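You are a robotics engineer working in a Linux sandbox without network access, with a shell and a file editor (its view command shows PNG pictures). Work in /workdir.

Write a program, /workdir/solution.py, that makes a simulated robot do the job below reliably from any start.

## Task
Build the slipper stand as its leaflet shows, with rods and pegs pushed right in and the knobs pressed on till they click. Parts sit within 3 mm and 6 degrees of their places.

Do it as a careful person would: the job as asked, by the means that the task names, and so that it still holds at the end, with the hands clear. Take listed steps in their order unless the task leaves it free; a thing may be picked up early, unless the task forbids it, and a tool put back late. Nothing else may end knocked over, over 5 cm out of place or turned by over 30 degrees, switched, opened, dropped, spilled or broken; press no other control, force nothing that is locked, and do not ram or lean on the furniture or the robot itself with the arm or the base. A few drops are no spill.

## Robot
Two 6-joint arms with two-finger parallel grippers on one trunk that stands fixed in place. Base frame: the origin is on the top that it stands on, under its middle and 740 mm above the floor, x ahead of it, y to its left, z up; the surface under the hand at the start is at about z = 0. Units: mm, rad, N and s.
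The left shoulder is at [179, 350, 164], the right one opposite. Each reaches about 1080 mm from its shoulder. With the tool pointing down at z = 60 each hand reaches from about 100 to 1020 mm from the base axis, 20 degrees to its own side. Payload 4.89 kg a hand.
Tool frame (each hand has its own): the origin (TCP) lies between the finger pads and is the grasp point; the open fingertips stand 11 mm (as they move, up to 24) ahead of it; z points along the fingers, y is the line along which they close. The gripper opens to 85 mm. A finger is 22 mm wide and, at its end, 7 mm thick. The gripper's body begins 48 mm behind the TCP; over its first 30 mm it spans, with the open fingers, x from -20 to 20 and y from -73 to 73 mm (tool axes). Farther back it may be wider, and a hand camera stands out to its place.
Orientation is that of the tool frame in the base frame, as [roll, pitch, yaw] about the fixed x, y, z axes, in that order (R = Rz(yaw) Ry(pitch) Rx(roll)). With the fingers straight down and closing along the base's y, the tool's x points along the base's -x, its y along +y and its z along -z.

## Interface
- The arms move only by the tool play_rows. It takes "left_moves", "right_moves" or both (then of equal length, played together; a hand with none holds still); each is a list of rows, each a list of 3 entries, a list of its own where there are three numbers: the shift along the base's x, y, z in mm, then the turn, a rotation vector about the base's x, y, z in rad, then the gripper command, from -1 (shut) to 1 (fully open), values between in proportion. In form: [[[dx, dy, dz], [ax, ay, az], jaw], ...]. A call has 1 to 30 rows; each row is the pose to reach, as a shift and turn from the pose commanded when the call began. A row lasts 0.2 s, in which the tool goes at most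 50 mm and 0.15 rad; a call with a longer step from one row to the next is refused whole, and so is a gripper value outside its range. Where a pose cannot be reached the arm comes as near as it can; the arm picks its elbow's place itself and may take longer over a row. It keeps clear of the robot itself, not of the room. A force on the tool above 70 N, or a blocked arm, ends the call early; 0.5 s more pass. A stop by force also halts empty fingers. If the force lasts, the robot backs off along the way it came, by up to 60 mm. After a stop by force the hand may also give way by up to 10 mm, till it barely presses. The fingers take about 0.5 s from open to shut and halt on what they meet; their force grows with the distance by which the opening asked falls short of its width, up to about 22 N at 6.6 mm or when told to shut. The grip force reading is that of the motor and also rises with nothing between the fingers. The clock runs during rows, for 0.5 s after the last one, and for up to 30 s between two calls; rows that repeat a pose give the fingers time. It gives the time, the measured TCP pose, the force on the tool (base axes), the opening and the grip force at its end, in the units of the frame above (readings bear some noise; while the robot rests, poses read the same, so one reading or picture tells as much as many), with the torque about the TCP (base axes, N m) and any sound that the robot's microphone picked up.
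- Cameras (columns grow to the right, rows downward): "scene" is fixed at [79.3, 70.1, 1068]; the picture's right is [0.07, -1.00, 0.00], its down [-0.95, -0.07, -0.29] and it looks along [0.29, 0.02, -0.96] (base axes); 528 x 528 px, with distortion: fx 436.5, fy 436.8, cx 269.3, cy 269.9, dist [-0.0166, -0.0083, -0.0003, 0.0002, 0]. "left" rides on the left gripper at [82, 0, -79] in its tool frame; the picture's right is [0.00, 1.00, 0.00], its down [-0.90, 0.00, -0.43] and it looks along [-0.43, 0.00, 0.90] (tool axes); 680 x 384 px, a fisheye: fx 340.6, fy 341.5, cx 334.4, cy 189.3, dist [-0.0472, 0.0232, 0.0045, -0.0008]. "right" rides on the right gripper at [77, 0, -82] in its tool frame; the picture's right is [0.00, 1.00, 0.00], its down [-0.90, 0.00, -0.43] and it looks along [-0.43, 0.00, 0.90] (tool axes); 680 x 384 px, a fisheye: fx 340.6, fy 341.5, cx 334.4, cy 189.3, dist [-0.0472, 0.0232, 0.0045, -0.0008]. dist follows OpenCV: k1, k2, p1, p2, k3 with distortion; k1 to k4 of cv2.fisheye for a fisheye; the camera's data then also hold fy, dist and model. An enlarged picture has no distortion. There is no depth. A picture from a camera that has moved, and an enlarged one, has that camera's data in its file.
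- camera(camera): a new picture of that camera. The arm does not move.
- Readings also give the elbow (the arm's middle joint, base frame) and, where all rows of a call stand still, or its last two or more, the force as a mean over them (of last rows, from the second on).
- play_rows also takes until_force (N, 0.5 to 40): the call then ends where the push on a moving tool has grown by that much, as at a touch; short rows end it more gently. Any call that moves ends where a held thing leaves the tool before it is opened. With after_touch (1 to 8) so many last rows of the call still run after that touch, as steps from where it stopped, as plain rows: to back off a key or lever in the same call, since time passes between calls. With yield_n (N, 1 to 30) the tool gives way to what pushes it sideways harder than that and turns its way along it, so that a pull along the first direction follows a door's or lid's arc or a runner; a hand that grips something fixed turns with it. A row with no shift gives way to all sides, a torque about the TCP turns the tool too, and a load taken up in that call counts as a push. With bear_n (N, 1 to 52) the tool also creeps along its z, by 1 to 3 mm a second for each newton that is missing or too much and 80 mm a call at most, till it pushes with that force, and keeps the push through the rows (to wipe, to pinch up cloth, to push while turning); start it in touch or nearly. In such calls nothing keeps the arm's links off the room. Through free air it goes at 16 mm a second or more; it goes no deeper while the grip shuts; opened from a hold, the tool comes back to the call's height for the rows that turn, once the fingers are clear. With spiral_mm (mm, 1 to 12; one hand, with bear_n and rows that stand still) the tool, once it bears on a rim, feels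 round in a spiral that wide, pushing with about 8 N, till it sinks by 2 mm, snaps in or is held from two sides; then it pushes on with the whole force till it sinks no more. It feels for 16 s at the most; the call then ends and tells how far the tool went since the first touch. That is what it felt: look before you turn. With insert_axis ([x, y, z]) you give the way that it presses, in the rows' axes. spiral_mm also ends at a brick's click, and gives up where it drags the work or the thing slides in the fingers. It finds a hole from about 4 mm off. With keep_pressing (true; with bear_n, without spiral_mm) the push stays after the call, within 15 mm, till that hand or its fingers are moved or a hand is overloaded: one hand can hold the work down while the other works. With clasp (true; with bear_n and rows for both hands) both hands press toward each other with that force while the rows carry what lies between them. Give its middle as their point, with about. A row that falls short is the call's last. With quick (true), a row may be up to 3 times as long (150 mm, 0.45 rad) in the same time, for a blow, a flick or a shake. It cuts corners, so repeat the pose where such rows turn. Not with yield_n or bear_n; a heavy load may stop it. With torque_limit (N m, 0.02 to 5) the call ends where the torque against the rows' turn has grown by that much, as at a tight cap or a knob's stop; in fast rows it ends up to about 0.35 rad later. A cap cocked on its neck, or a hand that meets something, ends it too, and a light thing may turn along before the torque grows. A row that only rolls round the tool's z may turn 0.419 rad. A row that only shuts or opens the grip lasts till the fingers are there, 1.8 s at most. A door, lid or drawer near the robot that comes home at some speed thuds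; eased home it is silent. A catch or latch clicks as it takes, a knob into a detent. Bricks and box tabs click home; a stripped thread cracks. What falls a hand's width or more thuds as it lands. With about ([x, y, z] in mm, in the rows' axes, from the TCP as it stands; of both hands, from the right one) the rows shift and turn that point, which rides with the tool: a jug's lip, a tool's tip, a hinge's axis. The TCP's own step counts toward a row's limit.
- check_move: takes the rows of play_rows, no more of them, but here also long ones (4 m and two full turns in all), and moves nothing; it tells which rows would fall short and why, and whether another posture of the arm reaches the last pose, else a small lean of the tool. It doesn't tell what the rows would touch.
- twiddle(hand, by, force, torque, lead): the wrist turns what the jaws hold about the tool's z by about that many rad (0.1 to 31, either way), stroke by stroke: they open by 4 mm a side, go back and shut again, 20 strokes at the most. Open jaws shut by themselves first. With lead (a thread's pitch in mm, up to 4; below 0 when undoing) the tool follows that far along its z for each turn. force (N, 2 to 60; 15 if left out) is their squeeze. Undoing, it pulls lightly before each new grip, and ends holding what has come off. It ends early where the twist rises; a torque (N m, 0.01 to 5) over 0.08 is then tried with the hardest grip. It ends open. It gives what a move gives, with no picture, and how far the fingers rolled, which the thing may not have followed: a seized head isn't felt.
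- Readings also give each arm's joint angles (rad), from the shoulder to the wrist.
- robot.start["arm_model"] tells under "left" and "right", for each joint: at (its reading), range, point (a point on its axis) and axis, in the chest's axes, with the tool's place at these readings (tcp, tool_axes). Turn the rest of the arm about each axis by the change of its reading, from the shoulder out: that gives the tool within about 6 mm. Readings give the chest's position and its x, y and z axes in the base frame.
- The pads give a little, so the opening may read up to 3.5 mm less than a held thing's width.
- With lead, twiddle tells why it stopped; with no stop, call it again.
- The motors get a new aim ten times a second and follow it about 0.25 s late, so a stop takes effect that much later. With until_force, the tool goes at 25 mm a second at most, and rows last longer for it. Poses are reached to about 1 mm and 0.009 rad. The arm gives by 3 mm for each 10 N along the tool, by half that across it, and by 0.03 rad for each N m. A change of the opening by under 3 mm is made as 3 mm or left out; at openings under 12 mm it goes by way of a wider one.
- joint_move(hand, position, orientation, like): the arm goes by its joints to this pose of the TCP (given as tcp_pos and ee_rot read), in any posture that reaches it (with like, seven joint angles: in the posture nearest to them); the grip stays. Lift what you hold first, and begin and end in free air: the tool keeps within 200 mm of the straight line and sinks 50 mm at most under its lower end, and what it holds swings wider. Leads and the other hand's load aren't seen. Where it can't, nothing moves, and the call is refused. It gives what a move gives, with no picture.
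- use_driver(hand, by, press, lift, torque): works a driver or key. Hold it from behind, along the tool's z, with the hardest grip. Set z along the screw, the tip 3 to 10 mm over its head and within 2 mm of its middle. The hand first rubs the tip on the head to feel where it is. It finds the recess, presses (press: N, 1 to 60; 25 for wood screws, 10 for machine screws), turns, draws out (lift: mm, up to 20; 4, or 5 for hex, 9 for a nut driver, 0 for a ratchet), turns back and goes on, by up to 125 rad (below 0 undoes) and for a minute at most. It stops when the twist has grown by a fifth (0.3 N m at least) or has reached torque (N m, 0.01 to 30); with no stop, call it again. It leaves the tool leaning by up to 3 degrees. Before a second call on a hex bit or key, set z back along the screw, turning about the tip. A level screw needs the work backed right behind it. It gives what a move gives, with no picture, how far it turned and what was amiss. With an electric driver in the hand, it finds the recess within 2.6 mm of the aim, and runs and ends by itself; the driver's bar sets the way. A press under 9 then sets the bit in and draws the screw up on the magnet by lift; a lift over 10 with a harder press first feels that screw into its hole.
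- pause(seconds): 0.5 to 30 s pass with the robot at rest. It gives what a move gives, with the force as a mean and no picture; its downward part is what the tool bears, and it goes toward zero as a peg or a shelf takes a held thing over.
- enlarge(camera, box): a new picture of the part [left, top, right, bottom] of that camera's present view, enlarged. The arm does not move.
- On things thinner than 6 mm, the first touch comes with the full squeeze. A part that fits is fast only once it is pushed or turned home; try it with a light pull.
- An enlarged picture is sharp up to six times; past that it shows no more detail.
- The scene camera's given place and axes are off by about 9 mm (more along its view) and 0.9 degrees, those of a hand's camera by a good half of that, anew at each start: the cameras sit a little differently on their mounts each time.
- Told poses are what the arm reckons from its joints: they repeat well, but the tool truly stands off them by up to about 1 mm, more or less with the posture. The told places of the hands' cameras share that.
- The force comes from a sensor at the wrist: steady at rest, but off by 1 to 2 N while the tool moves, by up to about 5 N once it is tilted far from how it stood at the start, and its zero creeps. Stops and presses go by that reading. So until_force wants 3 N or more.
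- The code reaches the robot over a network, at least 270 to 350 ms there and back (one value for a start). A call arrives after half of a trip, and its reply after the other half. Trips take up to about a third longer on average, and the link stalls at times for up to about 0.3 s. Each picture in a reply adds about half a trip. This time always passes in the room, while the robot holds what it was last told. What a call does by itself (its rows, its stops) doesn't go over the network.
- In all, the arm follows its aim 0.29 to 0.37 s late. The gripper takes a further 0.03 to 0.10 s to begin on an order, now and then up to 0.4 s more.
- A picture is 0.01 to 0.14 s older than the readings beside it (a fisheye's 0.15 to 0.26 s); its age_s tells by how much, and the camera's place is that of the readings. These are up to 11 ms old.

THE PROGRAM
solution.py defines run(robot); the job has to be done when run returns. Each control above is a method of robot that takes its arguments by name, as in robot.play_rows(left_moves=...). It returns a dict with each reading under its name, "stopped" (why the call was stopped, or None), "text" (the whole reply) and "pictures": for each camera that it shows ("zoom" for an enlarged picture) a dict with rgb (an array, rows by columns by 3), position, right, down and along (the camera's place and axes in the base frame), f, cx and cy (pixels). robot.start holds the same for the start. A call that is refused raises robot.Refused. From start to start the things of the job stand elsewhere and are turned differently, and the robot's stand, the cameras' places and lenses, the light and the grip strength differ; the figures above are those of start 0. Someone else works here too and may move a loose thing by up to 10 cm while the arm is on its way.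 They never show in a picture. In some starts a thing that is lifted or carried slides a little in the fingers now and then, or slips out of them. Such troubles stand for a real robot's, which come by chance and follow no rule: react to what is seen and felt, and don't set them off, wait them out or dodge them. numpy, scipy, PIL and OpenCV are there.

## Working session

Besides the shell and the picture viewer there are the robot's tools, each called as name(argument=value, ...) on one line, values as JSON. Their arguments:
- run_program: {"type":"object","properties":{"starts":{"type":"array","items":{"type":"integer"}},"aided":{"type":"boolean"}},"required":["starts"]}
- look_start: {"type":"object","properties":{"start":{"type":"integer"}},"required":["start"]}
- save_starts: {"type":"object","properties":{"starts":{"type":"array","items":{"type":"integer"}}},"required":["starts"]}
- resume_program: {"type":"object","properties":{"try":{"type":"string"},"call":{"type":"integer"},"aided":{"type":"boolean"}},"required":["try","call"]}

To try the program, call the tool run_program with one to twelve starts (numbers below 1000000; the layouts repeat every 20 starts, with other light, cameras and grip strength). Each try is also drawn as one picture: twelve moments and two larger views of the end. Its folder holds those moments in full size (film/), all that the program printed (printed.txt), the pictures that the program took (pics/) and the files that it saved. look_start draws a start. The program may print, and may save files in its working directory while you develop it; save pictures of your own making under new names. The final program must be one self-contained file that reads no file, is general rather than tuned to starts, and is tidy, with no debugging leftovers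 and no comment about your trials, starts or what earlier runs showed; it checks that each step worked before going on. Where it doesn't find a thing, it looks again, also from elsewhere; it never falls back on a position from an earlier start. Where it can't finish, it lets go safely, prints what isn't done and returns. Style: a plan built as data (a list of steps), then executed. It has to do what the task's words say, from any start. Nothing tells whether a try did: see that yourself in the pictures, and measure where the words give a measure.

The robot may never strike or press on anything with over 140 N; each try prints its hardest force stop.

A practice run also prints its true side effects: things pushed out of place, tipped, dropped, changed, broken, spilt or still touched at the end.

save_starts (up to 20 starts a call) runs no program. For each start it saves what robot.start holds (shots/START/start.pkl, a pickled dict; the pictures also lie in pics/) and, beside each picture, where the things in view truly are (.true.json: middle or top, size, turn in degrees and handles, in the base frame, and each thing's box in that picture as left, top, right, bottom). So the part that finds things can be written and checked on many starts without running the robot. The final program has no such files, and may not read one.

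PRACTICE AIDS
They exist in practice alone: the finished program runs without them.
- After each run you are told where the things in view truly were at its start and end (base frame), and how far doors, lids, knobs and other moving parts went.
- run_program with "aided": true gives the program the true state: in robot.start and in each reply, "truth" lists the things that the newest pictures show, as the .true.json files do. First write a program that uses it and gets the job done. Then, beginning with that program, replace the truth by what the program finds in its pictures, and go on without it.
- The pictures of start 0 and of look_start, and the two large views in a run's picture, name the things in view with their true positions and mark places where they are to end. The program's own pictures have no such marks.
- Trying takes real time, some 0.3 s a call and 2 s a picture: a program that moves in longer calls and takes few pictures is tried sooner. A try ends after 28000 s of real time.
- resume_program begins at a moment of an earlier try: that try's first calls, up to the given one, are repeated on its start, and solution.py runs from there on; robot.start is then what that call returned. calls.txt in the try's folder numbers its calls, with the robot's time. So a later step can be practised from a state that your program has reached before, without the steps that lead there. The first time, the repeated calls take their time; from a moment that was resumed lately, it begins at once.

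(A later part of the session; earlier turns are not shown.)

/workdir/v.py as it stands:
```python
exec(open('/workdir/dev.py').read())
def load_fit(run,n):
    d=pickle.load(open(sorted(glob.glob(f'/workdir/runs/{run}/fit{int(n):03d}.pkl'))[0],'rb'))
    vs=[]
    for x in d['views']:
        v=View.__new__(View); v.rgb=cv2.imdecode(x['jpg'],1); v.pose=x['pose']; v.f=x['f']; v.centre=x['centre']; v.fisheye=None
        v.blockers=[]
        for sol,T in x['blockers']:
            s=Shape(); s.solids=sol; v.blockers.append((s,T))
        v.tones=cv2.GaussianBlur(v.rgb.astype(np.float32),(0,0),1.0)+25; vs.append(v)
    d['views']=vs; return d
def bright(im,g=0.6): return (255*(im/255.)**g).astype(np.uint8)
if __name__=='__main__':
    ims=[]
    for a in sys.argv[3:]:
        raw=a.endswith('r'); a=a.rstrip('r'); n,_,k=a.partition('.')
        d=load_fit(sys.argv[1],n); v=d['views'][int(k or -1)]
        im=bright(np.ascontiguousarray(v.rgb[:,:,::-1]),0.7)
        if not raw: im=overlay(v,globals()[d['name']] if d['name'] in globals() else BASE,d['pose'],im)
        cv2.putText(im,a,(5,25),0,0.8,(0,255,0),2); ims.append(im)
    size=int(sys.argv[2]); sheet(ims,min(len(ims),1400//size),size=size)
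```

```bash
cd /workdir && sed -n 480,650p src/f_job.py
```

```text
        self.take(hand, kind, pose, self.grip_for(hand, kind, pose, RELAY_HOLDS[kind.name]))
        tray, height = self.trays[hand.side], 230
        if kind.shape is KNOB:
            place = min((tray @ frame(60, 25, TRAY_FLOOR + kind.lying, yaw) for yaw in (0, 180)),
                        key=lambda T: abs(wrap(tool_yaw(hand.placing(T, True)) - tool_yaw(hand.goal))))
            height = 80 if norm((pose - tray)[:2, 3]) < 170 else 230
        elif kind.shape is FALLEN_BOARD:
            place = tray @ frame(52, 35, TRAY_FLOOR + kind.lying)
        else:
            place = tray @ frame(-60 * hand.sign, 178, kind.lying, 90 + 90 * hand.sign)
        pose = self.put_down(hand, hand.placing(place, kind.round), height)
        pose = frame(*pose[:2, 3], place[2, 3], heading(place))
        pose = self.locate(hand, kind, pose, pose[:3, 3] + 300 * UP)
        if pose is None:
            raise Trouble(f"the {kind.name} is not where it was put")
        return pose

    def stand_up(self, hand, centre):
        """Look for a side board that has fallen flat, and stand it on its tongue. Returns its pose then, or None."""
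        kind = KINDS["fallen board"]
        pose = self.find(hand, kind, centre)
        if pose is None:
            return None
        pose = self.relay(hand, kind, pose)
        self.take(hand, kind, pose, self.grip_for(hand, kind, pose, [HOLDS[kind.name]]))
        place = self.trays[hand.side] @ frame(60, 35, TRAY_FLOOR + 77, 180, -90)
        for _ in range(2):
            self.travel(hand, shifted(hand.placing(place, False), 60 * UP), 230)
            self.sight_load(hand, kind)
        self.put_down(hand, hand.placing(place, False), 0)
        return self.find(hand, KINDS["side board"], place[:2, 3])

    def fetch(self, hand, kind):
        """Find a part and take it as it is to be held for mounting."""
        pose, holds = self.search(hand, kind), [HOLDS[kind.name]]
        awkward = kind.shape is KNOB or (kind.round and len(self.failed_grips) > 1 and pose[2, 3] < kind.rest - 4)
        choice = None if awkward else self.grip_for(hand, kind, pose, holds)
        if choice is None and kind.round:
            pose = self.relay(hand, kind, pose)
            if kind.shape is KNOB:
                pose = level(pose) @ frame(yaw=180 * self.bore_shows(hand, level(pose)))
            choice = self.grip_for(hand, kind, pose, holds)
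        self.take(hand, kind, pose, choice)

    def sight_load(self, hand, kind, also=np.zeros((0, 3))):
        """Look at the part in the hand and bring its place there up to date."""
        view = self.snap(hand, np.vstack([box_of(kind.shape, hand.pose @ hand.load), also]))
        pose, share = follow(kind.shape, hand.pose @ hand.load, [view], (3, 0.5, 3, 0.3, 3, 0.5))
        if share < 0.5:
            guesses = [hand.pose @ frame(pitch=turn) @ hand.load for turn in range(-18, 19, 6)]
            pose, share = best_fit(kind.shape, guesses, [view], (5, 0.5, 5, 0.3, 3, 0.5))
        if share < 0.4 or not hand.holds:
            raise Trouble(f"the {kind.name} is not in the hand as it was")
        hand.load = inv(hand.pose) @ pose
        log("load", pp(hand.load), round(share, 2))
        view.blockers.append((kind.shape, pose))
        return view

    # ------------------------------------------------------------ lining a part up

    def gap(self, hand, step):
        """How far the held part's tip still has to go."""
        return (apply(step.seat, step.tip) - apply(inv(self.site) @ hand.pose @ hand.load, step.tip)) @ step.way

    def before(self, hand, step, distance):
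        """The tool's frame that has the held part lined up this far before its seat."""
        return hand.placing(self.site @ shifted(step.seat, -distance * np.array(step.way)), KINDS[step.kind].round)

    def witness(self, hand, step, gate):
        """The other hand's camera measures the rod against the hole that it enters next, from two sides."""
        other, views = self.other(hand), []
        hole = apply(step.seat, step.tip) - gate * np.array(step.way)
        board = self.stand @ frame(np.copysign(BOARD_X, hole[0]), 0, BASE_TOP)
        for lean in (27, -27):
            goal = self.stand @ frame(*hole, roll=lean + 0.1 * hole[1]) @ vantage((10, 0, 0), 200, 180, 10, 3)
            self.travel(other, goal, 240 if norm(goal[:2, 3] - other.goal[:2, 3]) < 130 else 300)
            view = self.snap(other, apply(self.stand, square(hole + (35, 0, 0), 75)))
            view.blockers = view.blockers[:1] + [(ROD, hand.pose @ hand.load)]
            seen, share = follow(BOARD, board, [view], (2, 2, 1, 1, 1.5, 0.5))
            if share < 0.5:
                raise Moved("the side board is not where it was")
            there = apply(self.stand, hole)
            log("board off", apply(inv(self.stand) @ seen @ inv(board), there) - hole, round(share, 2))
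            view.pose = shifted(view.pose, there - apply(seen @ inv(board), there))
            view.blockers[1:] = [(BOARD, self.stand @ frame(x, 0, BASE_TOP)) for x in (-BOARD_X, BOARD_X)]
            views.append(view)
        spread = (1.5, 1.5, 2.5, 0.03, 1.2, 0.5)
        pose, share = fit(ROD, hand.pose @ hand.load, views, spread)
        if share < 0.55:
            guesses = [hand.pose @ frame(pitch=droop) @ hand.load for droop in range(-9, 10, 3)]
            pose, share = best_fit(ROD, guesses, views, spread)
        if share < 0.5:
            raise Trouble("the rod is not to be seen")
        log("witness", apply(inv(self.stand) @ pose, step.tip), "own", apply(inv(self.stand) @ hand.pose @ hand.load, step.tip), round(share, 2))
        hand.load = inv(hand.pose) @ pose

    def look(self, hand, step, gate):
        """Measure the held part and, where it shows, what the part goes into."""
        kind = KINDS[step.kind]
        if step.kind == "rod":
            self.sight_load(hand, kind)
            self.witness(hand, step, gate)
        elif step.kind == "knob":
            rod = self.stand @ frame(0, *step.seat[1:3, 3])
            view = self.sight_load(hand, kind, box_of(ROD_STUB, rod))
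            view.blockers = []
            seen, share = fit(ROD_STUB, rod, [view], (0.3, 0.8, 0.1, 0.03, 0.03, 0.03))
            log("stub", (inv(rod) @ seen)[:3, 3], share)
            if share > 0.7 and norm((seen - rod)[:3, 3]) < 3:
                self.site = shifted(self.stand, (seen - rod)[:3, 3])
        elif step.kind == "sign":
            rail = self.site @ frame(z=RAIL_Z)
            view = self.sight_load(hand, kind, box_of(RAIL, rail))
            rail, share = follow(RAIL, rail, [view], (2, 1, 0.3, 0.1, 0.1, 0.5))
            if share < 0.5:
                raise Moved("the cross rail is not where it was")
            self.site = frame(*rail[:2, 3], 0, heading(rail))
        elif step.kind in ("cross rail", "peg"):
            self.sight_load(hand, kind)
        else:
            self.sight_stand(hand, 2, self.sight_load(hand, kind, box_of(BASE, self.stand)))

    def line_up(self, hand, step, gate, aside):
        """Bring the part's tip, truly aligned, to just before an opening."""
        tip, way = np.array(step.tip), self.stand[:3, :3] @ step.way
        self.look(hand, step, gate)
        for _ in range(3):
            hand.turn_to(self.before(hand, step, gate + 9), apply(hand.load, tip), way)
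            self.look(hand, step, gate)
            if norm(untwist(inv(self.before(hand, step, gate)) @ hand.pose)[3:]) < 0.03:
                break
        for distance in (5.5, 2):
            if hand.home_in(shifted(self.before(hand, step, gate + distance), aside), apply(hand.load, tip)):
                break
        log("lined", pp(inv(self.site) @ hand.pose @ hand.load), apply(inv(self.site) @ hand.pose @ hand.load, tip))

    def swing(self, hand, step, gate):
        """Swing a rod about the hole that it is in, till its tip points at the other one."""
        way = self.stand[:3, :3] @ step.way
        for _ in range(3):
            self.witness(hand, step, gate)
            rod, gap = hand.pose @ hand.load, self.gap(hand, step)
            miss = apply(self.stand @ step.seat, step.tip) - gap * way - apply(rod, step.tip)
            log("miss", miss)
            if norm(miss) < 1.3:
                break
            arm = step.gates[0] - 6 - gap
            pivot = np.array(step.tip) + (arm, 0, 0)
            about = frame(*apply(rod, pivot))
            hand.turn_to(about @ twist(np.r_[0, 0, 0, np.cross(way, miss) / arm]) @ inv(about) @ hand.goal,
                         apply(hand.load, pivot), way)

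    def advance(self, hand, step, gap):
        """Push the part on until it is this far from its seat, giving way to what presses on it from the side."""
        way = self.stand[:3, :3] @ step.way
        for _ in range(4):
            hand.feel(way * (self.gap(hand, step) - (gap or -3)), 5, 6)
            log("part", pp(inv(self.site) @ hand.pose @ hand.load), round(self.gap(hand, step), 1))
            if self.gap(hand, step) < gap + 2.5:
                return True
            if step.way[2]:
                break
            hand.rest()
            aside = np.cross(way, np.cross(hand.force - hand.idle, way))
            log("aside", aside)
            if norm(aside) < 1.5:
                break
            hand.move(shifted(hand.goal, unit(aside)))
        return False

    def withdraw(self, hand, step, gap):
```

```bash
cd /workdir && cat src/d_parts.py; cat src/c_fit.py
```

```text
# ---------------------------------------------------------------- the kit
# The stand's frame lies under the middle of the base, x to the right and y to the back as seen
# from the label. Rods and pegs point along their -x; a knob's bore opens toward its +x.

BASE_TOP, RECESS_FLOOR, BOARD_X = 24.0, 18.0, 81.0
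ROD_Y, ROD_Z, ROD_END, KNOB_Z = 54.0, 116.0, 105.0, 115.4
RAIL_Z, PEG_Z, PEG_END = 134.0, 152.8, 120.0
TRAY_FLOOR = 5.0

BASE = (Shape(10).block(105, 75, 0, BASE_TOP, foot=False).rim(0, 66, 61, BASE_TOP)
        .rim(-BOARD_X, 6.55, 40.55, BASE_TOP).rim(BOARD_X, 6.55, 40.55, BASE_TOP))
PLATE = Shape(8).rim(0, 65, 60, 6).solid((-65, -60, 0), (65, 60, 6)).solid((-52, -5, 6), (52, 5, 30))
BOARD = Shape(8).block(6, 70, 0, 110).block(6, 13, 110, 138, False, False).block(6, 40, -16, 0, top=False)
for face in (-6, 6):
    BOARD.ring(face, -ROD_Y, 92, 5.75).ring(face, ROD_Y, 92, 5.75).ring(face, 0, 128.8, 4.75)
FALLEN_BOARD = BOARD.moved(frame(-61, pitch=90))    # flat, its tenon toward +x
ROD = Shape(6).tube(-99.5, 85, 5).tube(85, 101.5, 9.5).ring(85, 0, 0, 9.5).ring(-103, 0, 0, 2.5).ring(103, 0, 0, 8)
PEG = Shape(4).tube(-27, 10, 4).tube(10, 28.5, 7.5).ring(10, 0, 0, 7.5).ring(-30, 0, 0, 2).ring(30, 0, 0, 6)
KNOB = (Shape(3).tube(-9.5, 12.5, 11).tube(-12.5, -9.5, 8.6, outlined=False)
        .ring(12.5, 0, 0, 11).ring(-9.5, 0, 0, 11).ring(-12.5, 0, 0, 8))
ROD_STUB = Shape(1).tube(-97.5, -91, 5)
RAIL = (Shape(7).block(100, 22, 0, 14, foot=False).rim(0, 45.8, 2.6, 14)
        .rim(-BOARD_X, 6.6, 13.6, 14).rim(BOARD_X, 6.6, 13.6, 14))
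SIGN = Shape(5).block(45, 2, 0, 32)
SIGN_IN_TRAY = [(x, 88, 38) for x in range(-105, -14, 10)]    # its top edge, as it stands in the right tray's holder


def ramp(x, zero, one):
    return ((x - zero) / (one - zero)).clip(0, 1)


def tint(rgb, cast=(0.0, 0.0)):
    """Red over green and green over blue as logarithms, less the camera's cast, and lightness."""
    c = np.log(np.asarray(rgb, np.float32) + 8)
    return c[..., 0] - c[..., 1] - cast[0], c[..., 1] - c[..., 2] - cast[1], c.mean(-1)


def red(a, b, light):
    return ramp(a - b, 0.0, 0.12) * ramp(a, 0.1, 0.2)


def bright_red(a, b, light):
    return ramp(a - b, 0.25, 0.55)


def brass(a, b, light):
    return ramp(b, 0.55, 0.8) * ramp(b - a, 0.25, 0.45)


def wood(a, b, light):
    return ramp(a, 0.04, 0.12) * ramp(b - a, 0.02, 0.12) * ramp(b, 0.9, 0.7)


def green(a, b, light):
    return ramp(a, -0.02, -0.08)


def black(a, b, light):
    return ramp(a, -0.08, -0.03) * ramp(np.maximum(a, b), 0.3, 0.2) * ramp(light, 0.1, -0.15)


def white(a, b, light):
    return ramp(a, -0.08, -0.03) * ramp(np.maximum(a, b), 0.36, 0.26) * ramp(light, -0.1, 0.25)


@dataclass(frozen=True)
class Kind:
    """A kind of thing as it lies ready."""
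    name: str
    shape: Shape
    colour: Callable
    rest: float             # height of its frame
    level: float            # height at which its outline is seen from above
    outline: tuple          # rectangles (x from, x to, half width) that it fills
    holes: tuple = ()       # rectangles within them
    period: float = 180.0   # turn after which it looks the same
    round: bool = False
    lying: float = None     # height of its frame over a flat top on which it has come to lie


KINDS = {k.name: k for k in (
    Kind("tray", Shape(), green, 0, 12, ((-146, 146, 123.5),)),
    Kind("base", BASE, red, 0, 24, ((-105, 105, 75),), ((-66, 66, 61), (-87.5, -74.5, 40.5), (74.5, 87.5, 40.5))),
    Kind("heel plate", PLATE, black, 5, 11, ((-65, 65, 60),), lying=0),
    Kind("side board", BOARD, wood, 22, 132, ((-6, 6, 70),)),
    Kind("fallen board", FALLEN_BOARD, wood, 17, 23, ((-77, -61, 40), (49, 77, 13), (-61, 49, 70)),
         period=360, lying=6),
    Kind("rod", ROD, brass, 22.3, 22.3, ((-103, 85, 5), (85, 103, 9.5)), period=360, round=True, lying=7.4),
    Kind("knob", KNOB, black, 22.3, 22.3, ((-12.5, 12.5, 11),), round=True, lying=11),
    Kind("cross rail", RAIL, red, 13, 26, ((-100, 100, 22),), ((-87.5, -74.5, 13.6), (74.5, 87.5, 13.6)), lying=0),
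    Kind("peg", PEG, bright_red, 22.3, 22.3, ((-30, 10, 4), (10, 30, 7.5)), period=360, round=True, lying=7),
    Kind("sign", SIGN, white, 6, 38, ((-45, 45, 2),)))}


def spot(kind, view, centre, radius, cast):
    """Where things of this kind lie within `radius` of a point: (score, pose), the best first."""
    size = max(max(abs(v) for v in r) for r in kind.outline)
    scale = 2.0 if size > 80 and not kind.round else 1.5
    n = int((radius + 1.3 * size) / scale)
    x, y = np.meshgrid(*[np.arange(-n, n + 1) * scale] * 2)
    ground = np.dstack([x + centre[0], y + centre[1], 0 * x + kind.level])
    uv = view.project(ground)
    blur = 0.4 * norm(uv[n, n + 1] - uv[n, n]) + 0.3
    rgb = view.sample(cv2.GaussianBlur(view.rgb.astype(np.float32), (0, 0), blur), uv)
    inside = ((uv > 0) & (uv < np.array(view.rgb.shape[1::-1]) - 1)).all(2)
    a, b, light = tint(rgb, cast)
    colour = kind.colour(a, b, light - np.median(tint(view.rgb[::8, ::8])[2])) * inside
    layers = np.dstack([light, 1.5 * a, 1.5 * b, colour]).astype(np.float32)
    best, best_yaw = np.zeros(x.shape, np.float32), np.zeros(x.shape)

    def mean_over(image, x0, x1, y0, y1):
        """At each pixel, the mean over a rectangle that lies so from it."""
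        box = cv2.blur(image, (max(1, round((x1 - x0) / scale)), max(1, round((y1 - y0) / scale))))
        return np.roll(box, (-round((y0 + y1) / 2 / scale), -round((x0 + x1) / 2 / scale)), (0, 1))

    for yaw in np.arange(0, kind.period, np.clip(np.degrees(1.6 * scale / size), 1.5, 8)):
        turn = cv2.getRotationMatrix2D((n, n), yaw, 1.0)
        turned = cv2.warpAffine(layers, turn, x.shape)
        dx, dy = (norm(cv2.Sobel(turned[..., :3], -1, *d, scale=0.25), axis=2) for d in ((1, 0), (0, 1)))
        across_x, across_y = ((p - q).clip(0) for p, q in ((dx, dy), (dy, dx)))
        across_x = cv2.dilate(across_x / (across_x + 0.06), np.ones((1, 3), np.uint8))
        across_y = cv2.dilate(across_y / (across_y + 0.06), np.ones((3, 1), np.uint8))
        sides = []
        for x0, x1, half in kind.outline + kind.holes:
            sides += [((x1 - x0) ** 0.5, mean_over(across_y, x0, x1, s, s)) for s in (-half, half)]
            sides += [((2 * half) ** 0.5, mean_over(across_x, s, s, -half, half)) for s in (x0, x1)]
        edges = sum(w * m for w, m in sides) / sum(w for w, _ in sides)
        colour = np.ascontiguousarray(turned[..., 3])
        filled = sum(mean_over(colour, x0, x1, -half, half) for x0, x1, half in kind.outline) / len(kind.outline)
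        if kind.colour is not wood:
            x0, x1, half = kind.outline[0][0] - 8, kind.outline[-1][1] + 8, kind.outline[-1][2] + 8
            filled *= 1 - 0.8 * (sum(mean_over(colour, x0, x1, s, s) for s in (-half, half))
                                 + sum(mean_over(colour, s, s, -half, half) for s in (x0, x1))) / 4
        score = cv2.warpAffine(edges * np.sqrt(filled.clip(0)), turn, x.shape, flags=cv2.WARP_INVERSE_MAP)
        best_yaw[score > best] = yaw
        best = np.maximum(best, score)
    best[np.hypot(x, y) > radius] = 0
    found = []
    for _ in range(4):
        i = np.unravel_index(best.argmax(), best.shape)
        found.append((float(best[i]), frame(*ground[i][:2], kind.rest, best_yaw[i])))
        local = apply(inv(found[-1][1]), ground)
        for x0, x1, half in kind.outline:
            best[(abs(local[..., 0] - (x0 + x1) / 2) < max(x1 - x0, 35)) & (abs(local[..., 1]) < half + 20)] = 0
    return found


def coloured(kind, view, pose, cast):
    """Whether a thing at this pose shows its own colour, as far as it is in view."""
    x0, x1, half = kind.outline[-1]
    points = apply(pose, [(x, y, kind.level - kind.rest)
                          for x in np.linspace(x0, x1, 11)[2:-2] for y in (-half / 2, 0, half / 2)])
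    points = points[view.shows(points)]
    if not len(points):
        return False
    a, b, light = tint(view.sample(view.rgb, view.project(points[None])), cast)
    return kind.colour(a, b, light - np.median(tint(view.rgb[::8, ::8])[2])).mean() > 0.2


def recess_shows(view, seat, cast):
    """Whether the base's red shows at a corner of the heel plate's seat."""
    for x, y in itertools.product((-59, 59), (-54, 54)):
        points = apply(seat, list(itertools.product((x - 1, x, x + 1), (y - 1, y, y + 1), (6,))))
        if view.shows(points).all() and red(*tint(view.sample(view.rgb, view.project(points[None])), cast)).min() > 0.5:
            return True
    return False


def edge_on(view, pose):
    """The pose of a sign that is seen edge on, from the three corners at which its white falls off."""
    x, y = np.meshgrid(np.arange(-60, 66, 0.1), (-0.7, 0, 0.7))
    blue = view.sample(view.tones, view.project(apply(pose, np.dstack([x, y, 0 * x + 32]))))[..., 2].mean(0)
    x, eye = x[0], apply(inv(pose), view.eye)

    def end(tone, low, high):
        return x[(np.convolve(tone, np.repeat([-1, 1], 4), "same") * np.sign(x) * (x > low) * (x < high)).argmax()]

    far, top = end(blue ** 2, -58, -28), end(blue, 40, 50)
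    seen = np.array([(far, 0, 32), (top, 0, 32), (end(np.log(blue), top + 5, top + 12), 0, 32)])
    corners, across = np.array([(-45, 0, 32), (45, 0, 32), (45, 0, 0)]), unit(np.cross(seen - eye, (0, 1, 0)))
    lever = np.c_[across[:, [0, 2]], np.cross(corners, across)[:, 1]]
    dx, dz, pitch = np.linalg.solve(lever, ((seen - corners) * across).sum(1))
    return pose @ twist(np.array([dx, 0, dz, 0, pitch, 0]))


def colour_cast(view):
    """How far this camera's colours are off, judged by the table's wood."""
    a, b, _ = tint(view.rgb[::4, ::4])
    table = (a > 0.1) & (b > a) & (b < 0.65)
    return (np.median(a[table]) - 0.25, np.median(b[table]) - 0.36) if table.any() else (0.0, 0.0)


# ---------------------------------------------------------------- pictures and pose fitting


class View:
    """A picture with its camera's frame, and the things that stand in the way."""

    def __init__(self, picture):
        self.rgb = picture["rgb"]
        self.pose = np.eye(4)
        self.pose[:3, :3] = Rotation.from_matrix(
            np.column_stack([picture[k] for k in ("right", "down", "along")])).as_matrix()
        self.pose[:3, 3] = picture["position"]
        self.f = np.array([picture["f"], picture.get("fy", picture["f"])])
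        self.centre = np.array([picture["cx"], picture["cy"]])
        self.fisheye = picture["dist"] if picture.get("model") == "fisheye" else None
        self.blockers = []
        self.tones = cv2.GaussianBlur(self.rgb.astype(np.float32), (0, 0), 1.0) + 25

    @property
    def eye(self):
        return self.pose[:3, 3]

    def project(self, points):
        p = apply(inv(self.pose), points)
        if self.fisheye is None:
            return self.centre + self.f * p[..., :2] / p[..., 2:].clip(1e-3)
        angle = np.arctan2(norm(p[..., :2], axis=-1), p[..., 2]).clip(0, 1.4)
        angle = angle * (1 + sum(k * angle ** (2 * i + 2) for i, k in enumerate(self.fisheye)))
        return self.centre + self.f * unit(p[..., :2]) * angle[..., None]

    def shows(self, points, extra=()):
        uv = self.project(points)
        seen = ((uv > 4) & (uv < np.array(self.rgb.shape[1::-1]) - 5)).all(1)
        for shape, pose in self.blockers + list(extra):
            seen &= ~shape.hides(pose, points, self.eye)
        return seen

    def sample(self, image, uv):
        uv = uv.astype(np.float32)
        return cv2.remap(image, uv[..., 0], uv[..., 1], cv2.INTER_LINEAR, borderMode=cv2.BORDER_REPLICATE)


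def size_of(change):
    """The size of a change of colour, with hue counting for more than lightness."""
    grey = change.mean(-1, keepdims=True)
    return np.sqrt(grey[..., 0] ** 2 + 2 * ((change - grey) ** 2).sum(-1))


class Edges:
    """Contrast across a thing's expected edges in one view, and how a change of pose moves them."""
    PITCH = 0.1

    def __init__(self, view, shape, pose, reach):
        points, tangents = shape.outline(apply(inv(pose), view.eye))
        world, along = apply(pose, points), tangents @ pose[:3, :3].T
        rays = unit(world - view.eye)
        seen = view.shows(world, [(shape, pose)]) & (norm(np.cross(rays, along), axis=1) > 0.25)
        self.points, self.world, along, rays = points[seen], world[seen], along[seen], rays[seen]
        self.across = unit(np.cross(rays, along))
        self.by_pose = self.lever(pose)
        self.offsets = np.arange(-round(reach / self.PITCH), round(reach / self.PITCH) + 1) * self.PITCH
        self.contrast = self.slope = np.zeros((len(self.world), len(self.offsets)))
        if not len(self.world):
            return
        uv = view.project(self.world)
        du, dv = view.project(self.world + self.across) - uv, view.project(self.world + along) - uv
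        line = uv[:, None] + self.offsets[:, None] * du[:, None]
        pixel = unit(du)[:, None]
        spans = np.linspace(-0.2, 0.2, 5) * shape.step
        ahead, behind = (sum(view.sample(view.tones, line + s * dv[:, None] + side * pixel) for s in spans)
                         for side in (1, -1))
        self.contrast = size_of(np.log(ahead / behind))
        self.slope = size_of(ahead - behind)
        self.pixel = 1 / np.median(norm(du, axis=1))

    def lever(self, pose):
        """Movement across each edge per shift and turn in the axes of this frame."""
        normal = self.across @ pose[:3, :3]
        return np.c_[normal, np.cross(apply(inv(pose), self.world), normal)]

    def support(self, blur):
        """Evidence for an edge at each offset, from 0 to 1, spread out by `blur` mm."""
        floor = np.median(self.contrast, axis=1, keepdims=True)
        c = (self.contrast - floor).clip(0)
        size = 2 * round(blur / self.PITCH / 2) + 1
        c = cv2.dilate((c / (c + 0.05)).astype(np.float32), np.ones((1, size), np.uint8))
        return cv2.blur(c, (size, 1))

    def nearest(self, width):
        """Offset and weight of the most likely edge near each expected one."""
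        c, slope = self.contrast, self.slope
        peak = np.zeros(c.shape, bool)
        peak[:, 1:-1] = (slope[:, 1:-1] >= slope[:, :-2]) & (slope[:, 1:-1] > slope[:, 2:])
        k = (peak * c * np.exp(-0.5 * (self.offsets / width) ** 2)).argmax(1)
        rows = np.arange(len(c))
        strength = (c[rows, k] * peak[rows, k] - 0.015).clip(0)
        return self.offsets[k], strength / (strength + 0.03) / (1 + (self.offsets[k] / width * 2) ** 2) ** 2


def search(edges, spread, blur):
    """The change of pose, within about three times the spread, that most edges support."""
    support = np.vstack([e.support(blur) for e in edges])
    lever = np.vstack([e.by_pose for e in edges]) / Edges.PITCH
    rows, middle = np.arange(len(support)), support.shape[1] // 2
    random = np.random.default_rng(0)
    best = np.zeros((1, 6))
    for scale, count in ((1.3, 3000), (0.4, 1500), (0.15, 800), (0.06, 500)):
        tried = np.vstack([best, best[np.arange(count) % len(best)] + random.normal(size=(count, 6)) * spread * scale])
        k = (tried @ lever.T + middle + 0.5).astype(int).clip(0, 2 * middle)
        score = support[rows, k].mean(1) - 0.002 * ((tried / spread) ** 2).sum(1)
        best = tried[np.argsort(-score)[:25]]
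    return best[0]


def fit(shape, guess, views, spread, nearby=False):
    """Pose of a thing near a guess, and the share of its visible edges that the worst view shows there.

    The spread is the doubt in the guess: mm along and degrees about the thing's own axes."""
    spread = np.r_[spread[:3], np.radians(spread[3:])]
    reach = 2.5 * np.sqrt((spread[:3] ** 2).sum() + (norm(shape.corners, axis=1).max() * spread[3:].max()) ** 2)
    pose, share = guess, 0.0
    for stage in range(2 * nearby, 7):
        span = (reach, reach / 3, 1.0)[min(stage, 2)] + 2.0
        edges = [e for e in (Edges(v, shape, pose, span) for v in views) if len(e.world)]
        if sum(len(e.world) for e in edges) < 8:
            return guess, 0.0
        if stage < 2:
            pose = pose @ twist(search(edges, spread / (1, 3)[stage], span / 12))
            continue
        width = max(0.8 if stage < 4 else 0.5, 1.5 * edges[0].pixel)
        matches = [e.nearest(width) for e in edges]
        offset, weight = np.hstack(matches)
        lever = np.vstack([e.by_pose for e in edges])
        prior = (0.4 / spread) ** 2
        pose = pose @ twist(np.linalg.solve(lever.T * weight @ lever + np.diag(prior),
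                                            lever.T * weight @ offset - prior * untwist(inv(guess) @ pose)))
        share = min(float(np.mean(w > 0.1)) for _, w in matches)
    return pose, share


def ends_show(shape, pose, view):
    """Whether a thing's edges across its x show too. One that has slid along its x still shows the others."""
    edges = Edges(view, shape, pose, 3)
    across = edges.by_pose[:, 0] ** 2
    return (edges.nearest(max(0.5, 1.5 * edges.pixel))[1] > 0.1) @ across > 0.3 * across.sum()


def best_fit(shape, guesses, views, spread):
    """As fit, from the best of several guesses."""
    return max((fit(shape, guess, views, spread) for guess in guesses), key=lambda found: found[1])


def follow(shape, pose, views, spread):
    """As fit, for a thing that has most likely stayed where it was."""
    stayed = fit(shape, pose, views, np.minimum(spread, 1.5), nearby=True)
    if stayed[1] > 0.85:
        return stayed
    moved = fit(shape, pose, views, spread)
    return moved if moved[1] > stayed[1] + 0.08 else stayed
```

```bash
cd /workdir && cat src/e_hand.py; cat dbg.py x2.py build.sh
```

```text
# ---------------------------------------------------------------- the hands

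FINGERS_DOWN = np.diag([-1.0, 1.0, -1.0, 1.0])
CAMERA_AT = np.array([77.0, 0.0, -81.0])
CAMERA_PITCH = 25.5
FULL_OPEN = 85.0
WRIST_RANGE = 175.0


class Trouble(Exception):
    """Something did not go as planned."""


class Moved(Trouble):
    """The stand is no longer where it was."""


def tool(x=0.0, y=0.0, z=0.0, yaw=0.0, tilt=0.0, roll=0.0):
    """A tool frame with the fingers down and the camera looking toward `yaw`."""
    return frame(x, y, z, yaw, tilt, roll) @ FINGERS_DOWN


def tool_yaw(T):
    return heading(frame(yaw=-90) @ T[:, [1, 0, 2, 3]])


def fingertip(width):
    """How far the fingertips stand ahead of the TCP at this opening."""
    return 57.15 * np.sqrt(1 - (width / 114.3 - 0.087) ** 2) - 33.3


def gripper_shape(width):
    shape, tip = Shape().solid((-40, -75, -200), (22, 75, -46)), fingertip(width)
    for side in (-1, 1):
        inner, outer = sorted([side * (width / 2 - 0.5), side * (width / 2 + 15)])
        shape.solid((-12, inner, -48), (12, outer, tip + 1.5))
        inner, outer = sorted([side * max(width / 2 - 8, 4), side * 75])
        shape.solid((-20, inner, -48), (20, outer, tip - 36))
    return shape


HULL = np.array([point for x, y, z in (((-20, 20), (-73, -25, 25, 73), (-48, -78)),
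                                       ((-40, 40), (-45, 0, 45), (-90, -150)),
                                       ((60, 100), (-25, 25), (-55, -100))) for point in itertools.product(x, y, z)])


class Hand:
    """One arm. Its frames are in the world: what the arm tells, with its calibrated errors removed."""

    def __init__(self, robot, side):
        self.robot, self.side = robot, side
        self.sign = 1 if side == "left" else -1
        self.axis = np.array(robot.start["arm_model"][side]["point"][0][:2])
        self.mount_error, self.shift_error, self.lean_error = np.eye(4), np.zeros(3), np.zeros(3)
        self.snapped = False
        self.read(robot.start)
        self.aim, self.aim_known, self.opening = self.told, True, FULL_OPEN
        self.lens = View(robot.start["pictures"][side])
        self.mount = inv(self.told) @ self.lens.pose
        self.load = self.hold = self.taken_at = None
        self.idle = self.force

    def read(self, reply):
        def own(name):
            return np.array(reply[f"{self.side}_{name}"], float)
        self.told = frame(*own("tcp_pos"), *np.degrees(own("ee_rot")[::-1]))
        self.force, self.torque = own("contact_force"), own("ft_torque")
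        self.width, self.joints = float(own("gripper_width")), own("joint angles")
        self.snapped |= any("snap" in line for line in reply.get("text", "").splitlines() if "heard" in line)

    def to_world(self, told):
        T = shifted(told, self.shift_error)
        T[:3, :3] = Rotation.from_rotvec(self.lean_error).as_matrix() @ T[:3, :3]
        return T

    def to_told(self, world):
        T = shifted(world, -self.shift_error)
        T[:3, :3] = Rotation.from_rotvec(-self.lean_error).as_matrix() @ T[:3, :3]
        return T

    @property
    def pose(self):
        return self.to_world(self.told)

    @property
    def goal(self):
        return self.to_world(self.aim)

    @property
    def holds(self):
        """Whether the fingers are as far apart as the part that they took is wide."""
        return abs(self.width - self.hold.width) < 3

    def wrist_turn(self, pose):
        """Where the last joint stands at this pose, in degrees, counted the way that yaw is."""
        x, y = pose[:2, 3] - 142 * pose[:2, 2] - self.axis
        pan = np.arctan2(y, x) + self.sign * np.arcsin(min(1.0, 133 / np.hypot(x, y)))
        return wrap(tool_yaw(pose) - np.degrees(pan))

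    def turns_through(self, poses, margin):
        """Whether the wrist follows these frames, one after the other, by small turns and well within its range."""
        turns = np.array([self.wrist_turn(T) for T in poses])
        return abs(np.diff(turns)).max() < 90 and abs(turns).max() < WRIST_RANGE - margin

    def line(self, start, end, step=45.0):
        """Frames along a straight move that turns the way in which the wrist has room."""
        turn = wrap(tool_yaw(end) - tool_yaw(start))
        if abs(self.wrist_turn(end)) < WRIST_RANGE:
            turn += 360 * round((self.wrist_turn(end) - self.wrist_turn(start) - turn) / 360)
        rest = Rotation.from_matrix((inv(start) @ frame(yaw=-turn) @ end)[:3, :3]).as_rotvec()
        shift = end[:3, 3] - start[:3, 3]
        count = int(max(1, np.ceil(norm(shift) / step), np.ceil((abs(np.radians(turn)) + norm(rest)) / 0.14)))
        path = []
        for k in np.arange(1, count + 1) / count:
            T = frame(yaw=k * turn) @ start @ twist(np.r_[0, 0, 0, k * rest])
            T[:3, 3] = start[:3, 3] + k * shift
            path.append(T)
        return path

    def rows(self, path):
        """The frames as rows. Past half a turn the rotation vectors run on, so the wrist keeps its direction."""
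        jaw = float(np.clip(2 * self.opening / FULL_OPEN - 1, -1, 1))
        rows, turn = [], np.zeros(3)
        for T in map(self.to_told, path):
            least = Rotation.from_matrix(T[:3, :3] @ self.aim[:3, :3].T).as_rotvec()
            turn = min(least, least - 2 * np.pi * unit(least), key=lambda v: norm(v - turn))
            rows.append([(T[:3, 3] - self.aim[:3, 3]).tolist(), turn.tolist(), jaw])
        return rows

    def play(self, path, **options):
        """Run along the frames. Returns why the hand stopped short, or None."""
        for first in range(0, len(path), 20):
            part, start = path[first:first + 20], self.aim
            reply = self.robot.play_rows(**{f"{self.side}_moves": self.rows(part)}, **options)
            self.read(reply)
            self.aim = self.to_told(part[-1])
            short = reply["stopped"] or ("out of reach" if "out of reach" in reply["text"] else None)
            self.aim_known &= not short and "bear_n" not in options
            if short and "until_force" in options:
                way = unit(self.aim[:3, 3] - start[:3, 3])
                self.aim = shifted(self.aim, way * (way @ (self.told[:3, 3] - self.aim[:3, 3])))
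            elif short or "bear_n" in options:
                self.aim = self.told
            if short:
                return short
        return None

    def settle(self):
        """After a stop the commanded pose is in doubt. A move by the joints, on the spot, sets it anew."""
        if not self.aim_known or norm((self.told - self.aim)[:3, 3]) > 2:
            log("settle", self.aim_known, (self.told - self.aim)[:3, 3])
            self.aim, self.aim_known = self.told, True
            self.read(self.robot.joint_move(
                hand=self.side, position=self.aim[:3, 3].tolist(), like=self.joints.tolist(),
                orientation=Rotation.from_matrix(self.aim[:3, :3]).as_euler("xyz").tolist()))

    def move(self, *goals, step=45.0, **options):
        """Go by straight lines on which nothing is expected to be in the way."""
        path = [self.goal]
        for goal in goals:
            path += self.line(path[-1], goal, step)
        short = self.play(path[1:], **options)
        if short:
            raise Trouble(f"the {self.side} hand was stopped: {short}")

    def feel(self, shift, force, step=3.0):
        """Move by `shift` until the push has grown by `force`. Returns whether it met something."""
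        return bool(self.play(self.line(self.goal, shifted(self.goal, shift), step), until_force=force))

    def turn_to(self, goal, point, axis):
        """Take up a frame exactly. The arm ignores small turns, so it first rolls a little about an axis."""
        about = frame(*apply(goal, point))
        self.move(about @ twist(np.r_[0, 0, 0, 0.026 * axis]) @ inv(about) @ goal, goal)

    def placing(self, pose, rolls):
        """The tool's frame that has the held part at this pose; a part that rolls, with the fingers upright."""
        down = inv(self.load)[:3, 2]
        return pose @ frame(roll=-np.degrees(np.arctan2(down[1], -down[2])) * rolls) @ inv(self.load)

    def nearer(self, goal, by):
        """A frame moved toward the arm's own axis."""
        return shifted(goal, np.r_[by * unit(self.axis - goal[:2, 3]), 0])

    def home_in(self, goal, point):
        """Without turning, bring a point of the tool's frame to where the goal would have it."""
        return self.feel(apply(goal, point) - apply(self.pose, point), 5, 5)

    def set_opening(self, opening):
        self.opening = opening
        self.play([self.goal] * 3)

    def rest(self, seconds=0.5):
        self.read(self.robot.pause(seconds=seconds))

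    def reaches(self, *goals):
        path = [self.goal]
        for goal in goals:
            path += self.line(path[-1], goal, 400)[::-4][::-1]
        return "every row is in reach" in self.robot.check_move(**{f"{self.side}_moves": self.rows(path[1:])})["text"]

    def camera_at(self, told):
        return self.to_world(told) @ self.mount @ self.mount_error

    def snap(self, points):
        """An enlarged picture of the part of the camera's view that holds these points."""
        self.lens.pose = self.camera_at(self.told)
        uv, size = self.lens.project(points), np.array(self.lens.rgb.shape[1::-1])
        low, high = (uv.min(0) - 8).clip(0, size - 40), (uv.max(0) + 8).clip(40, size)
        box = [int(v) for v in np.r_[low, np.maximum(high, low + 40)]]
        view = View(self.robot.enlarge(camera=self.side, box=box)["pictures"]["zoom"])
        self.told = view.tcp = view.pose @ inv(self.mount)
        view.pose = self.camera_at(self.told)
        view.blockers.append((gripper_shape(self.width), self.pose))
        return view


def vantage(target, distance, yaw, tilt=0.0, above=10.0):
    """The tool frame from which the camera sees a point `above` degrees above its axis."""
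    T = tool(yaw=yaw, tilt=tilt)
    angle = np.radians(CAMERA_PITCH - above)
    sight = CAMERA_AT + distance * np.array([-np.sin(angle), 0, np.cos(angle)])
    return shifted(T, np.array(target, float) - T[:3, :3] @ sight)


import pickle, os
np.set_printoptions(precision=2,suppress=True,linewidth=200)
def pp(T): return '(%.1f %.1f %.1f|y%.1f p%.1f r%.1f)'%(*T[:3,3],*Rotation.from_matrix(T[:3,:3]).as_euler('ZYX',degrees=True))
class Spy:
    """logs calls, saves pictures and the job's state"""
    def __init__(s,robot): s.r=robot; s.start=robot.start; s.n=0; s.Refused=robot.Refused; s.truth=None
    def __getattr__(s,k):
        f=getattr(s.r,k)
        def g(**kw):
            r=f(**kw); s.n+=1; s.truth=r.get('truth',s.truth)
            if k=='play_rows':
                h='left' if 'left_moves' in kw else 'right'
                o={a:b for a,b in kw.items() if not a.endswith('moves')}
                extra=[l for l in r['text'].split('\n') if not l.startswith(('left_','right_','chest','t:','head pan','right joints','left joints'))]
                print('   #%d %s n%d'%(s.n,h[0],len(kw[h+'_moves'])),o or '',r[h+'_tcp_pos'],'F',r[h+'_contact_force'],'M',r[h+'_ft_torque'],'w',r[h+'_gripper_width'],' / '.join(extra).replace('the force on the tool changed by as much as was asked; the commanded pose now lies on the row\'s line, as far along as the tool got','TOUCH')[:330])
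            return r
        return g
_fit=fit; _nfit=[0]
def fit(shape,guess,views,spread,*a,**k):
    r=_fit(shape,guess,views,spread,*a,**k); _nfit[0]+=1
    name=[n for n,v in globals().items() if v is shape and n.isupper()]; name=name[0] if name else 'X'
    d=untwist(inv(guess)@r[0])
    print('   fit%03d %s%s %s %.2f'%(_nfit[0],name,'~'*bool(k),pp(r[0]),r[1]))
    out=[]
    for v in views:
        out.append(dict(jpg=cv2.imencode('.jpg',v.rgb,[1,93])[1],pose=v.pose,f=v.f,centre=v.centre,blockers=[(b.solids,T) for b,T in v.blockers]))
    pickle.dump(dict(name=name,guess=guess,spread=spread,views=out,pose=r[0],share=r[1]),open('fit%03d.pkl'%_nfit[0],'wb'))
    return r
OUT=[]; _step=[0]
def log(*a):
    print(*a)
    if a[0]=='=== step': _step[0]=a[1]
    if str(a[0]).startswith('TROUBLE'): OUT.append('%d:%s'%(_step[0],str(a[1]).replace('the ','')[:60]))
def load_state(robot,path):
    d,hs=pickle.load(open(path,'rb'))
    job=Job.__new__(Job); job.__dict__.update(d); job.robot=robot; job.hands={}
    for s,v in hs.items():
        h=Hand.__new__(Hand); h.__dict__.update(v); h.robot=robot; job.hands[s]=h
        L=View.__new__(View); L.__dict__.update(v['lens']); h.lens=L
    job.left,job.right=job.hands['left'],job.hands['right']
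    robot.n=d.get('ncall',248)
    job.left_at=[]; job.failed_grips=[]; job.mounted=[PLAN[i] for i in d['mounted_i']]
    return job
def save_state(job,tag):
    d={k:v for k,v in job.__dict__.items() if k not in('robot','hands','left','right','mounted')}
    d['ncall']=job.robot.n
    d['mounted_i']=[PLAN.index(s) for s in job.mounted]
    hs={s:{k:(v if k!='lens' else {a:b for a,b in v.__dict__.items() if a!='tones'}) for k,v in h.__dict__.items() if k not in('robot','reply','hold')} for s,h in job.hands.items()}
    print('STATE',tag,'after call',job.robot.n)
    pickle.dump((d,hs),open('state_%s.pkl'%tag,'wb'))
def run(robot):
    import traceback
    job=Job(Spy(robot)) if not RESUME else load_state(Spy(robot),RESUME)
    try:
        for i,step in enumerate(PLAN):
            if i<FIRST or i>LAST: continue
            if not job.perform(step): OUT.append('GAVE UP'); break
            save_state(job,str(i))
    except Exception: print(traceback.format_exc()[-900:]); OUT.append('CRASH')
    print(' '*2600); print(OUT)
#!/bin/bash
# usage: build.sh extra.py...  -> solution.py = src/[a-e]* + extras
cd /workdir; cat src/[a-e]_*.py "$@" > solution.py
```

```bash
cd /workdir && sed -n 648,675p src/f_job.py; ls runs | tail -30; ls /tmp/*.py | head -50; grep -h "STATE 12" runs/05[56]*/printed.txt | head -30
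```

```text
        return False

    def withdraw(self, hand, step, gap):
        hand.feel(self.stand[:3, :3] @ step.way * min(0, self.gap(hand, step) - gap), 15, 6)

    def enter(self, hand, step, end):
        """Put the part's tip through its first opening. What stops on the rim feels round, or is lined up anew."""
        gate = step.gates[0]
        least_known = self.stand[:3, 0] if step.way[2] else UP
        for aside in (0, 1.5, -1.5):
            self.line_up(hand, step, gate, aside * least_known)
            if self.advance(hand, step, end):
                return
            if step.kind != "rod":
                hand.play([hand.goal] * 5, bear_n=10, spiral_mm=3, insert_axis=(self.stand[:3, :3] @ step.way).tolist())
                log("spiral", pp(inv(self.site) @ hand.pose @ hand.load), round(self.gap(hand, step), 1))
                if self.gap(hand, step) < end + step.slack:
                    return
            self.withdraw(hand, step, gate + 12)
            hand.settle()
        raise Trouble(f"the {step.kind} does not go in")

    def cross(self, hand, step):
        """Push a rod on, across the stand and into the far board."""
        gate, other = step.gates[1], self.other(hand)
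        other.move(shifted(other.goal, self.stand[:3, :3] @ step.way * (step.gates[0] - gate)))
        if not self.advance(hand, step, gate + 10):
            raise Trouble("the rod is stuck")
056_start211
056_start212
056_start213
056_start215
056_start216
056_start218
056_start219
056_start224
056_start226
056_start234
056_start237
057_start216
058_start216
059_start216
060_start216
061_start210
062_start210
063_start210
064_start300
064_start301
064_start302
064_start303
064_start304
064_start305
064_start306
064_start307
064_start308
064_start309
064_start310
064_start311
/tmp/c.py
/tmp/c2.py
/tmp/c3.py
/tmp/c4.py
/tmp/cfg.py
/tmp/e.py
/tmp/t.py
STATE 12 after call 525
STATE 12 after call 535
STATE 12 after call 534
STATE 12 after call 541
STATE 12 after call 517
STATE 12 after call 543
STATE 12 after call 555
STATE 12 after call 538
STATE 12 after call 529
STATE 12 after call 580
STATE 12 after call 597
STATE 12 after call 527
STATE 12 after call 505
STATE 12 after call 516
STATE 12 after call 523
STATE 12 after call 531
STATE 12 after call 532
STATE 12 after call 510
STATE 12 after call 572
STATE 12 after call 510
STATE 12 after call 535
STATE 12 after call 616
STATE 12 after call 535
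```

```bash
cd /workdir && ls -lt *.py /tmp/*.py | head -12; cat t17.py; echo ------; cat t16.py; grep "STATE 12" runs/05[56]*/printed.txt
```

```text
-rw-r--r-- 1 agent agent  1166 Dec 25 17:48 /tmp/c4.py
-rw-r--r-- 1 agent agent  1074 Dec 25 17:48 /tmp/c3.py
-rw-r--r-- 1 agent agent  1085 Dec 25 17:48 /tmp/e.py
-rw-r--r-- 1 agent agent   911 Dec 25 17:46 /tmp/c2.py
-rw-r--r-- 1 agent agent  1247 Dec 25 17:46 /tmp/c.py
-rw-r--r-- 1 agent agent 80452 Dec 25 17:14 solution.py
-rw-r--r-- 1 agent agent    71 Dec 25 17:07 /tmp/cfg.py
-rw-r--r-- 1 agent agent   971 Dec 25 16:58 x13.py
-rw-r--r-- 1 agent agent   984 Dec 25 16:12 t17.py
-rw-r--r-- 1 agent agent  1593 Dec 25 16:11 t16.py
-rw-r--r-- 1 agent agent   415 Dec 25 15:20 x2.py
-rw-r--r-- 1 agent agent   739 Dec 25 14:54 t15.py
import re
exec(open('/workdir/v.py').read().split("if __name__")[0])
from multiprocessing import Pool
def one(run):
    out=[]; lines=open(f'runs/{run}/printed.txt').read().split('\n')
    for i,l in enumerate(lines):
        m=re.match(r'\s+fit(\d+) (\w+)',l)
        if m and lines[i+1].startswith('is heel plate'):
            d=load_fit(run,m[1]); v=d['views'][0]; seat=d['guess']; cast=colour_cast(v); r=[]
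            for x, y in itertools.product((-59, 59), (-54, 54)):
                points = apply(seat, list(itertools.product((x - 1, x, x + 1), (y - 1, y, y + 1), (6,))))
                r.append(round(float(red(*tint(v.sample(v.rgb, v.project(points[None])), cast)).min()),2) if v.shows(points).all() else -1)
            out.append((run[-7:],m[1],r))
    return out
if __name__=='__main__':
    runs=[os.path.basename(d) for d in sorted(glob.glob('runs/05[1256]*'))]
    R=sum(Pool(8).map(one,runs),[]); print(len(R)); print([x for x in R if max(x[2])>0]); print(R[:6])
------
import re
exec(open('/workdir/v.py').read().split("if __name__")[0])
from multiprocessing import Pool
def dirshare(shape,pose,v):
    e=Edges(v,shape,pose,3)
    if not len(e.world): return (0,0,0,0)
    w=e.nearest(max(.5,1.5*e.pixel))[1]>0.1
    L=e.by_pose[:,:2]**2
    return tuple(w@L/L.sum(0))+tuple(L.sum(0))
def one(run):
    out=[]; lines=open(f'runs/{run}/printed.txt').read().split('\n'); state=None; k=0
    for i,l in enumerate(lines):
        if l.startswith('grip'): state='take'; k=0
        if l.startswith(('width','TROUBLE')): state=None
        m=re.match(r'\s+fit(\d+) (\w+)',l)
        tag=None
        if m and state=='take': k+=1; tag='take%d'%k
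        if m and lines[i+1].startswith('load '): tag='load'
        if tag:
            d=load_fit(run,m[1]); out.append((m[2],tag,run,m[1],d['share'],*dirshare(globals()[m[2]],d['pose'],d['views'][0])))
    return out
if __name__=='__main__':
    runs=[os.path.basename(d) for d in sorted(glob.glob('runs/05[1256]*'))]
    R=sum(Pool(8).map(one,runs),[]); pickle.dump(R,open('/tmp/R.pkl','wb'))
    for name in ('PLATE','RAIL','BOARD','ROD','KNOB','PEG','SIGN'):
        for tag in ('take1','take2','load'):
            r=[x for x in R if x[:2]==(name,tag)]; a=np.array([x[4:] for x in r])
            print(name,tag,len(r),'share',np.percentile(a[:,0],[0,5,50]),'x',np.percentile(a[:,1],[0,5,50]),'y',np.percentile(a[:,2],[0,5,50]),'n',np.median(a[:,3:],0))
            if name in('PLATE','RAIL'): print('    ',[(x[2][-9:],x[3],round(x[4],2),round(x[5],2),round(x[6],2)) for x in sorted(r,key=lambda x:min(x[5:7]))[:5]])
runs/055_start200/printed.txt:STATE 12 after call 525
runs/055_start201/printed.txt:STATE 12 after call 535
runs/055_start202/printed.txt:STATE 12 after call 534
runs/055_start203/printed.txt:STATE 12 after call 541
runs/055_start204/printed.txt:STATE 12 after call 517
runs/055_start205/printed.txt:STATE 12 after call 543
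runs/055_start206/printed.txt:STATE 12 after call 555
runs/055_start207/printed.txt:STATE 12 after call 538
runs/055_start208/printed.txt:STATE 12 after call 529
runs/055_start209/printed.txt:STATE 12 after call 580
runs/055_start214/printed.txt:STATE 12 after call 597
runs/055_start217/printed.txt:STATE 12 after call 527
runs/056_start210/printed.txt:STATE 12 after call 505
runs/056_start211/printed.txt:STATE 12 after call 516
runs/056_start212/printed.txt:STATE 12 after call 523
runs/056_start213/printed.txt:STATE 12 after call 531
runs/056_start215/printed.txt:STATE 12 after call 532
runs/056_start218/printed.txt:STATE 12 after call 510
runs/056_start219/printed.txt:STATE 12 after call 572
runs/056_start224/printed.txt:STATE 12 after call 510
runs/056_start226/printed.txt:STATE 12 after call 535
runs/056_start234/printed.txt:STATE 12 after call 616
runs/056_start237/printed.txt:STATE 12 after call 535
```

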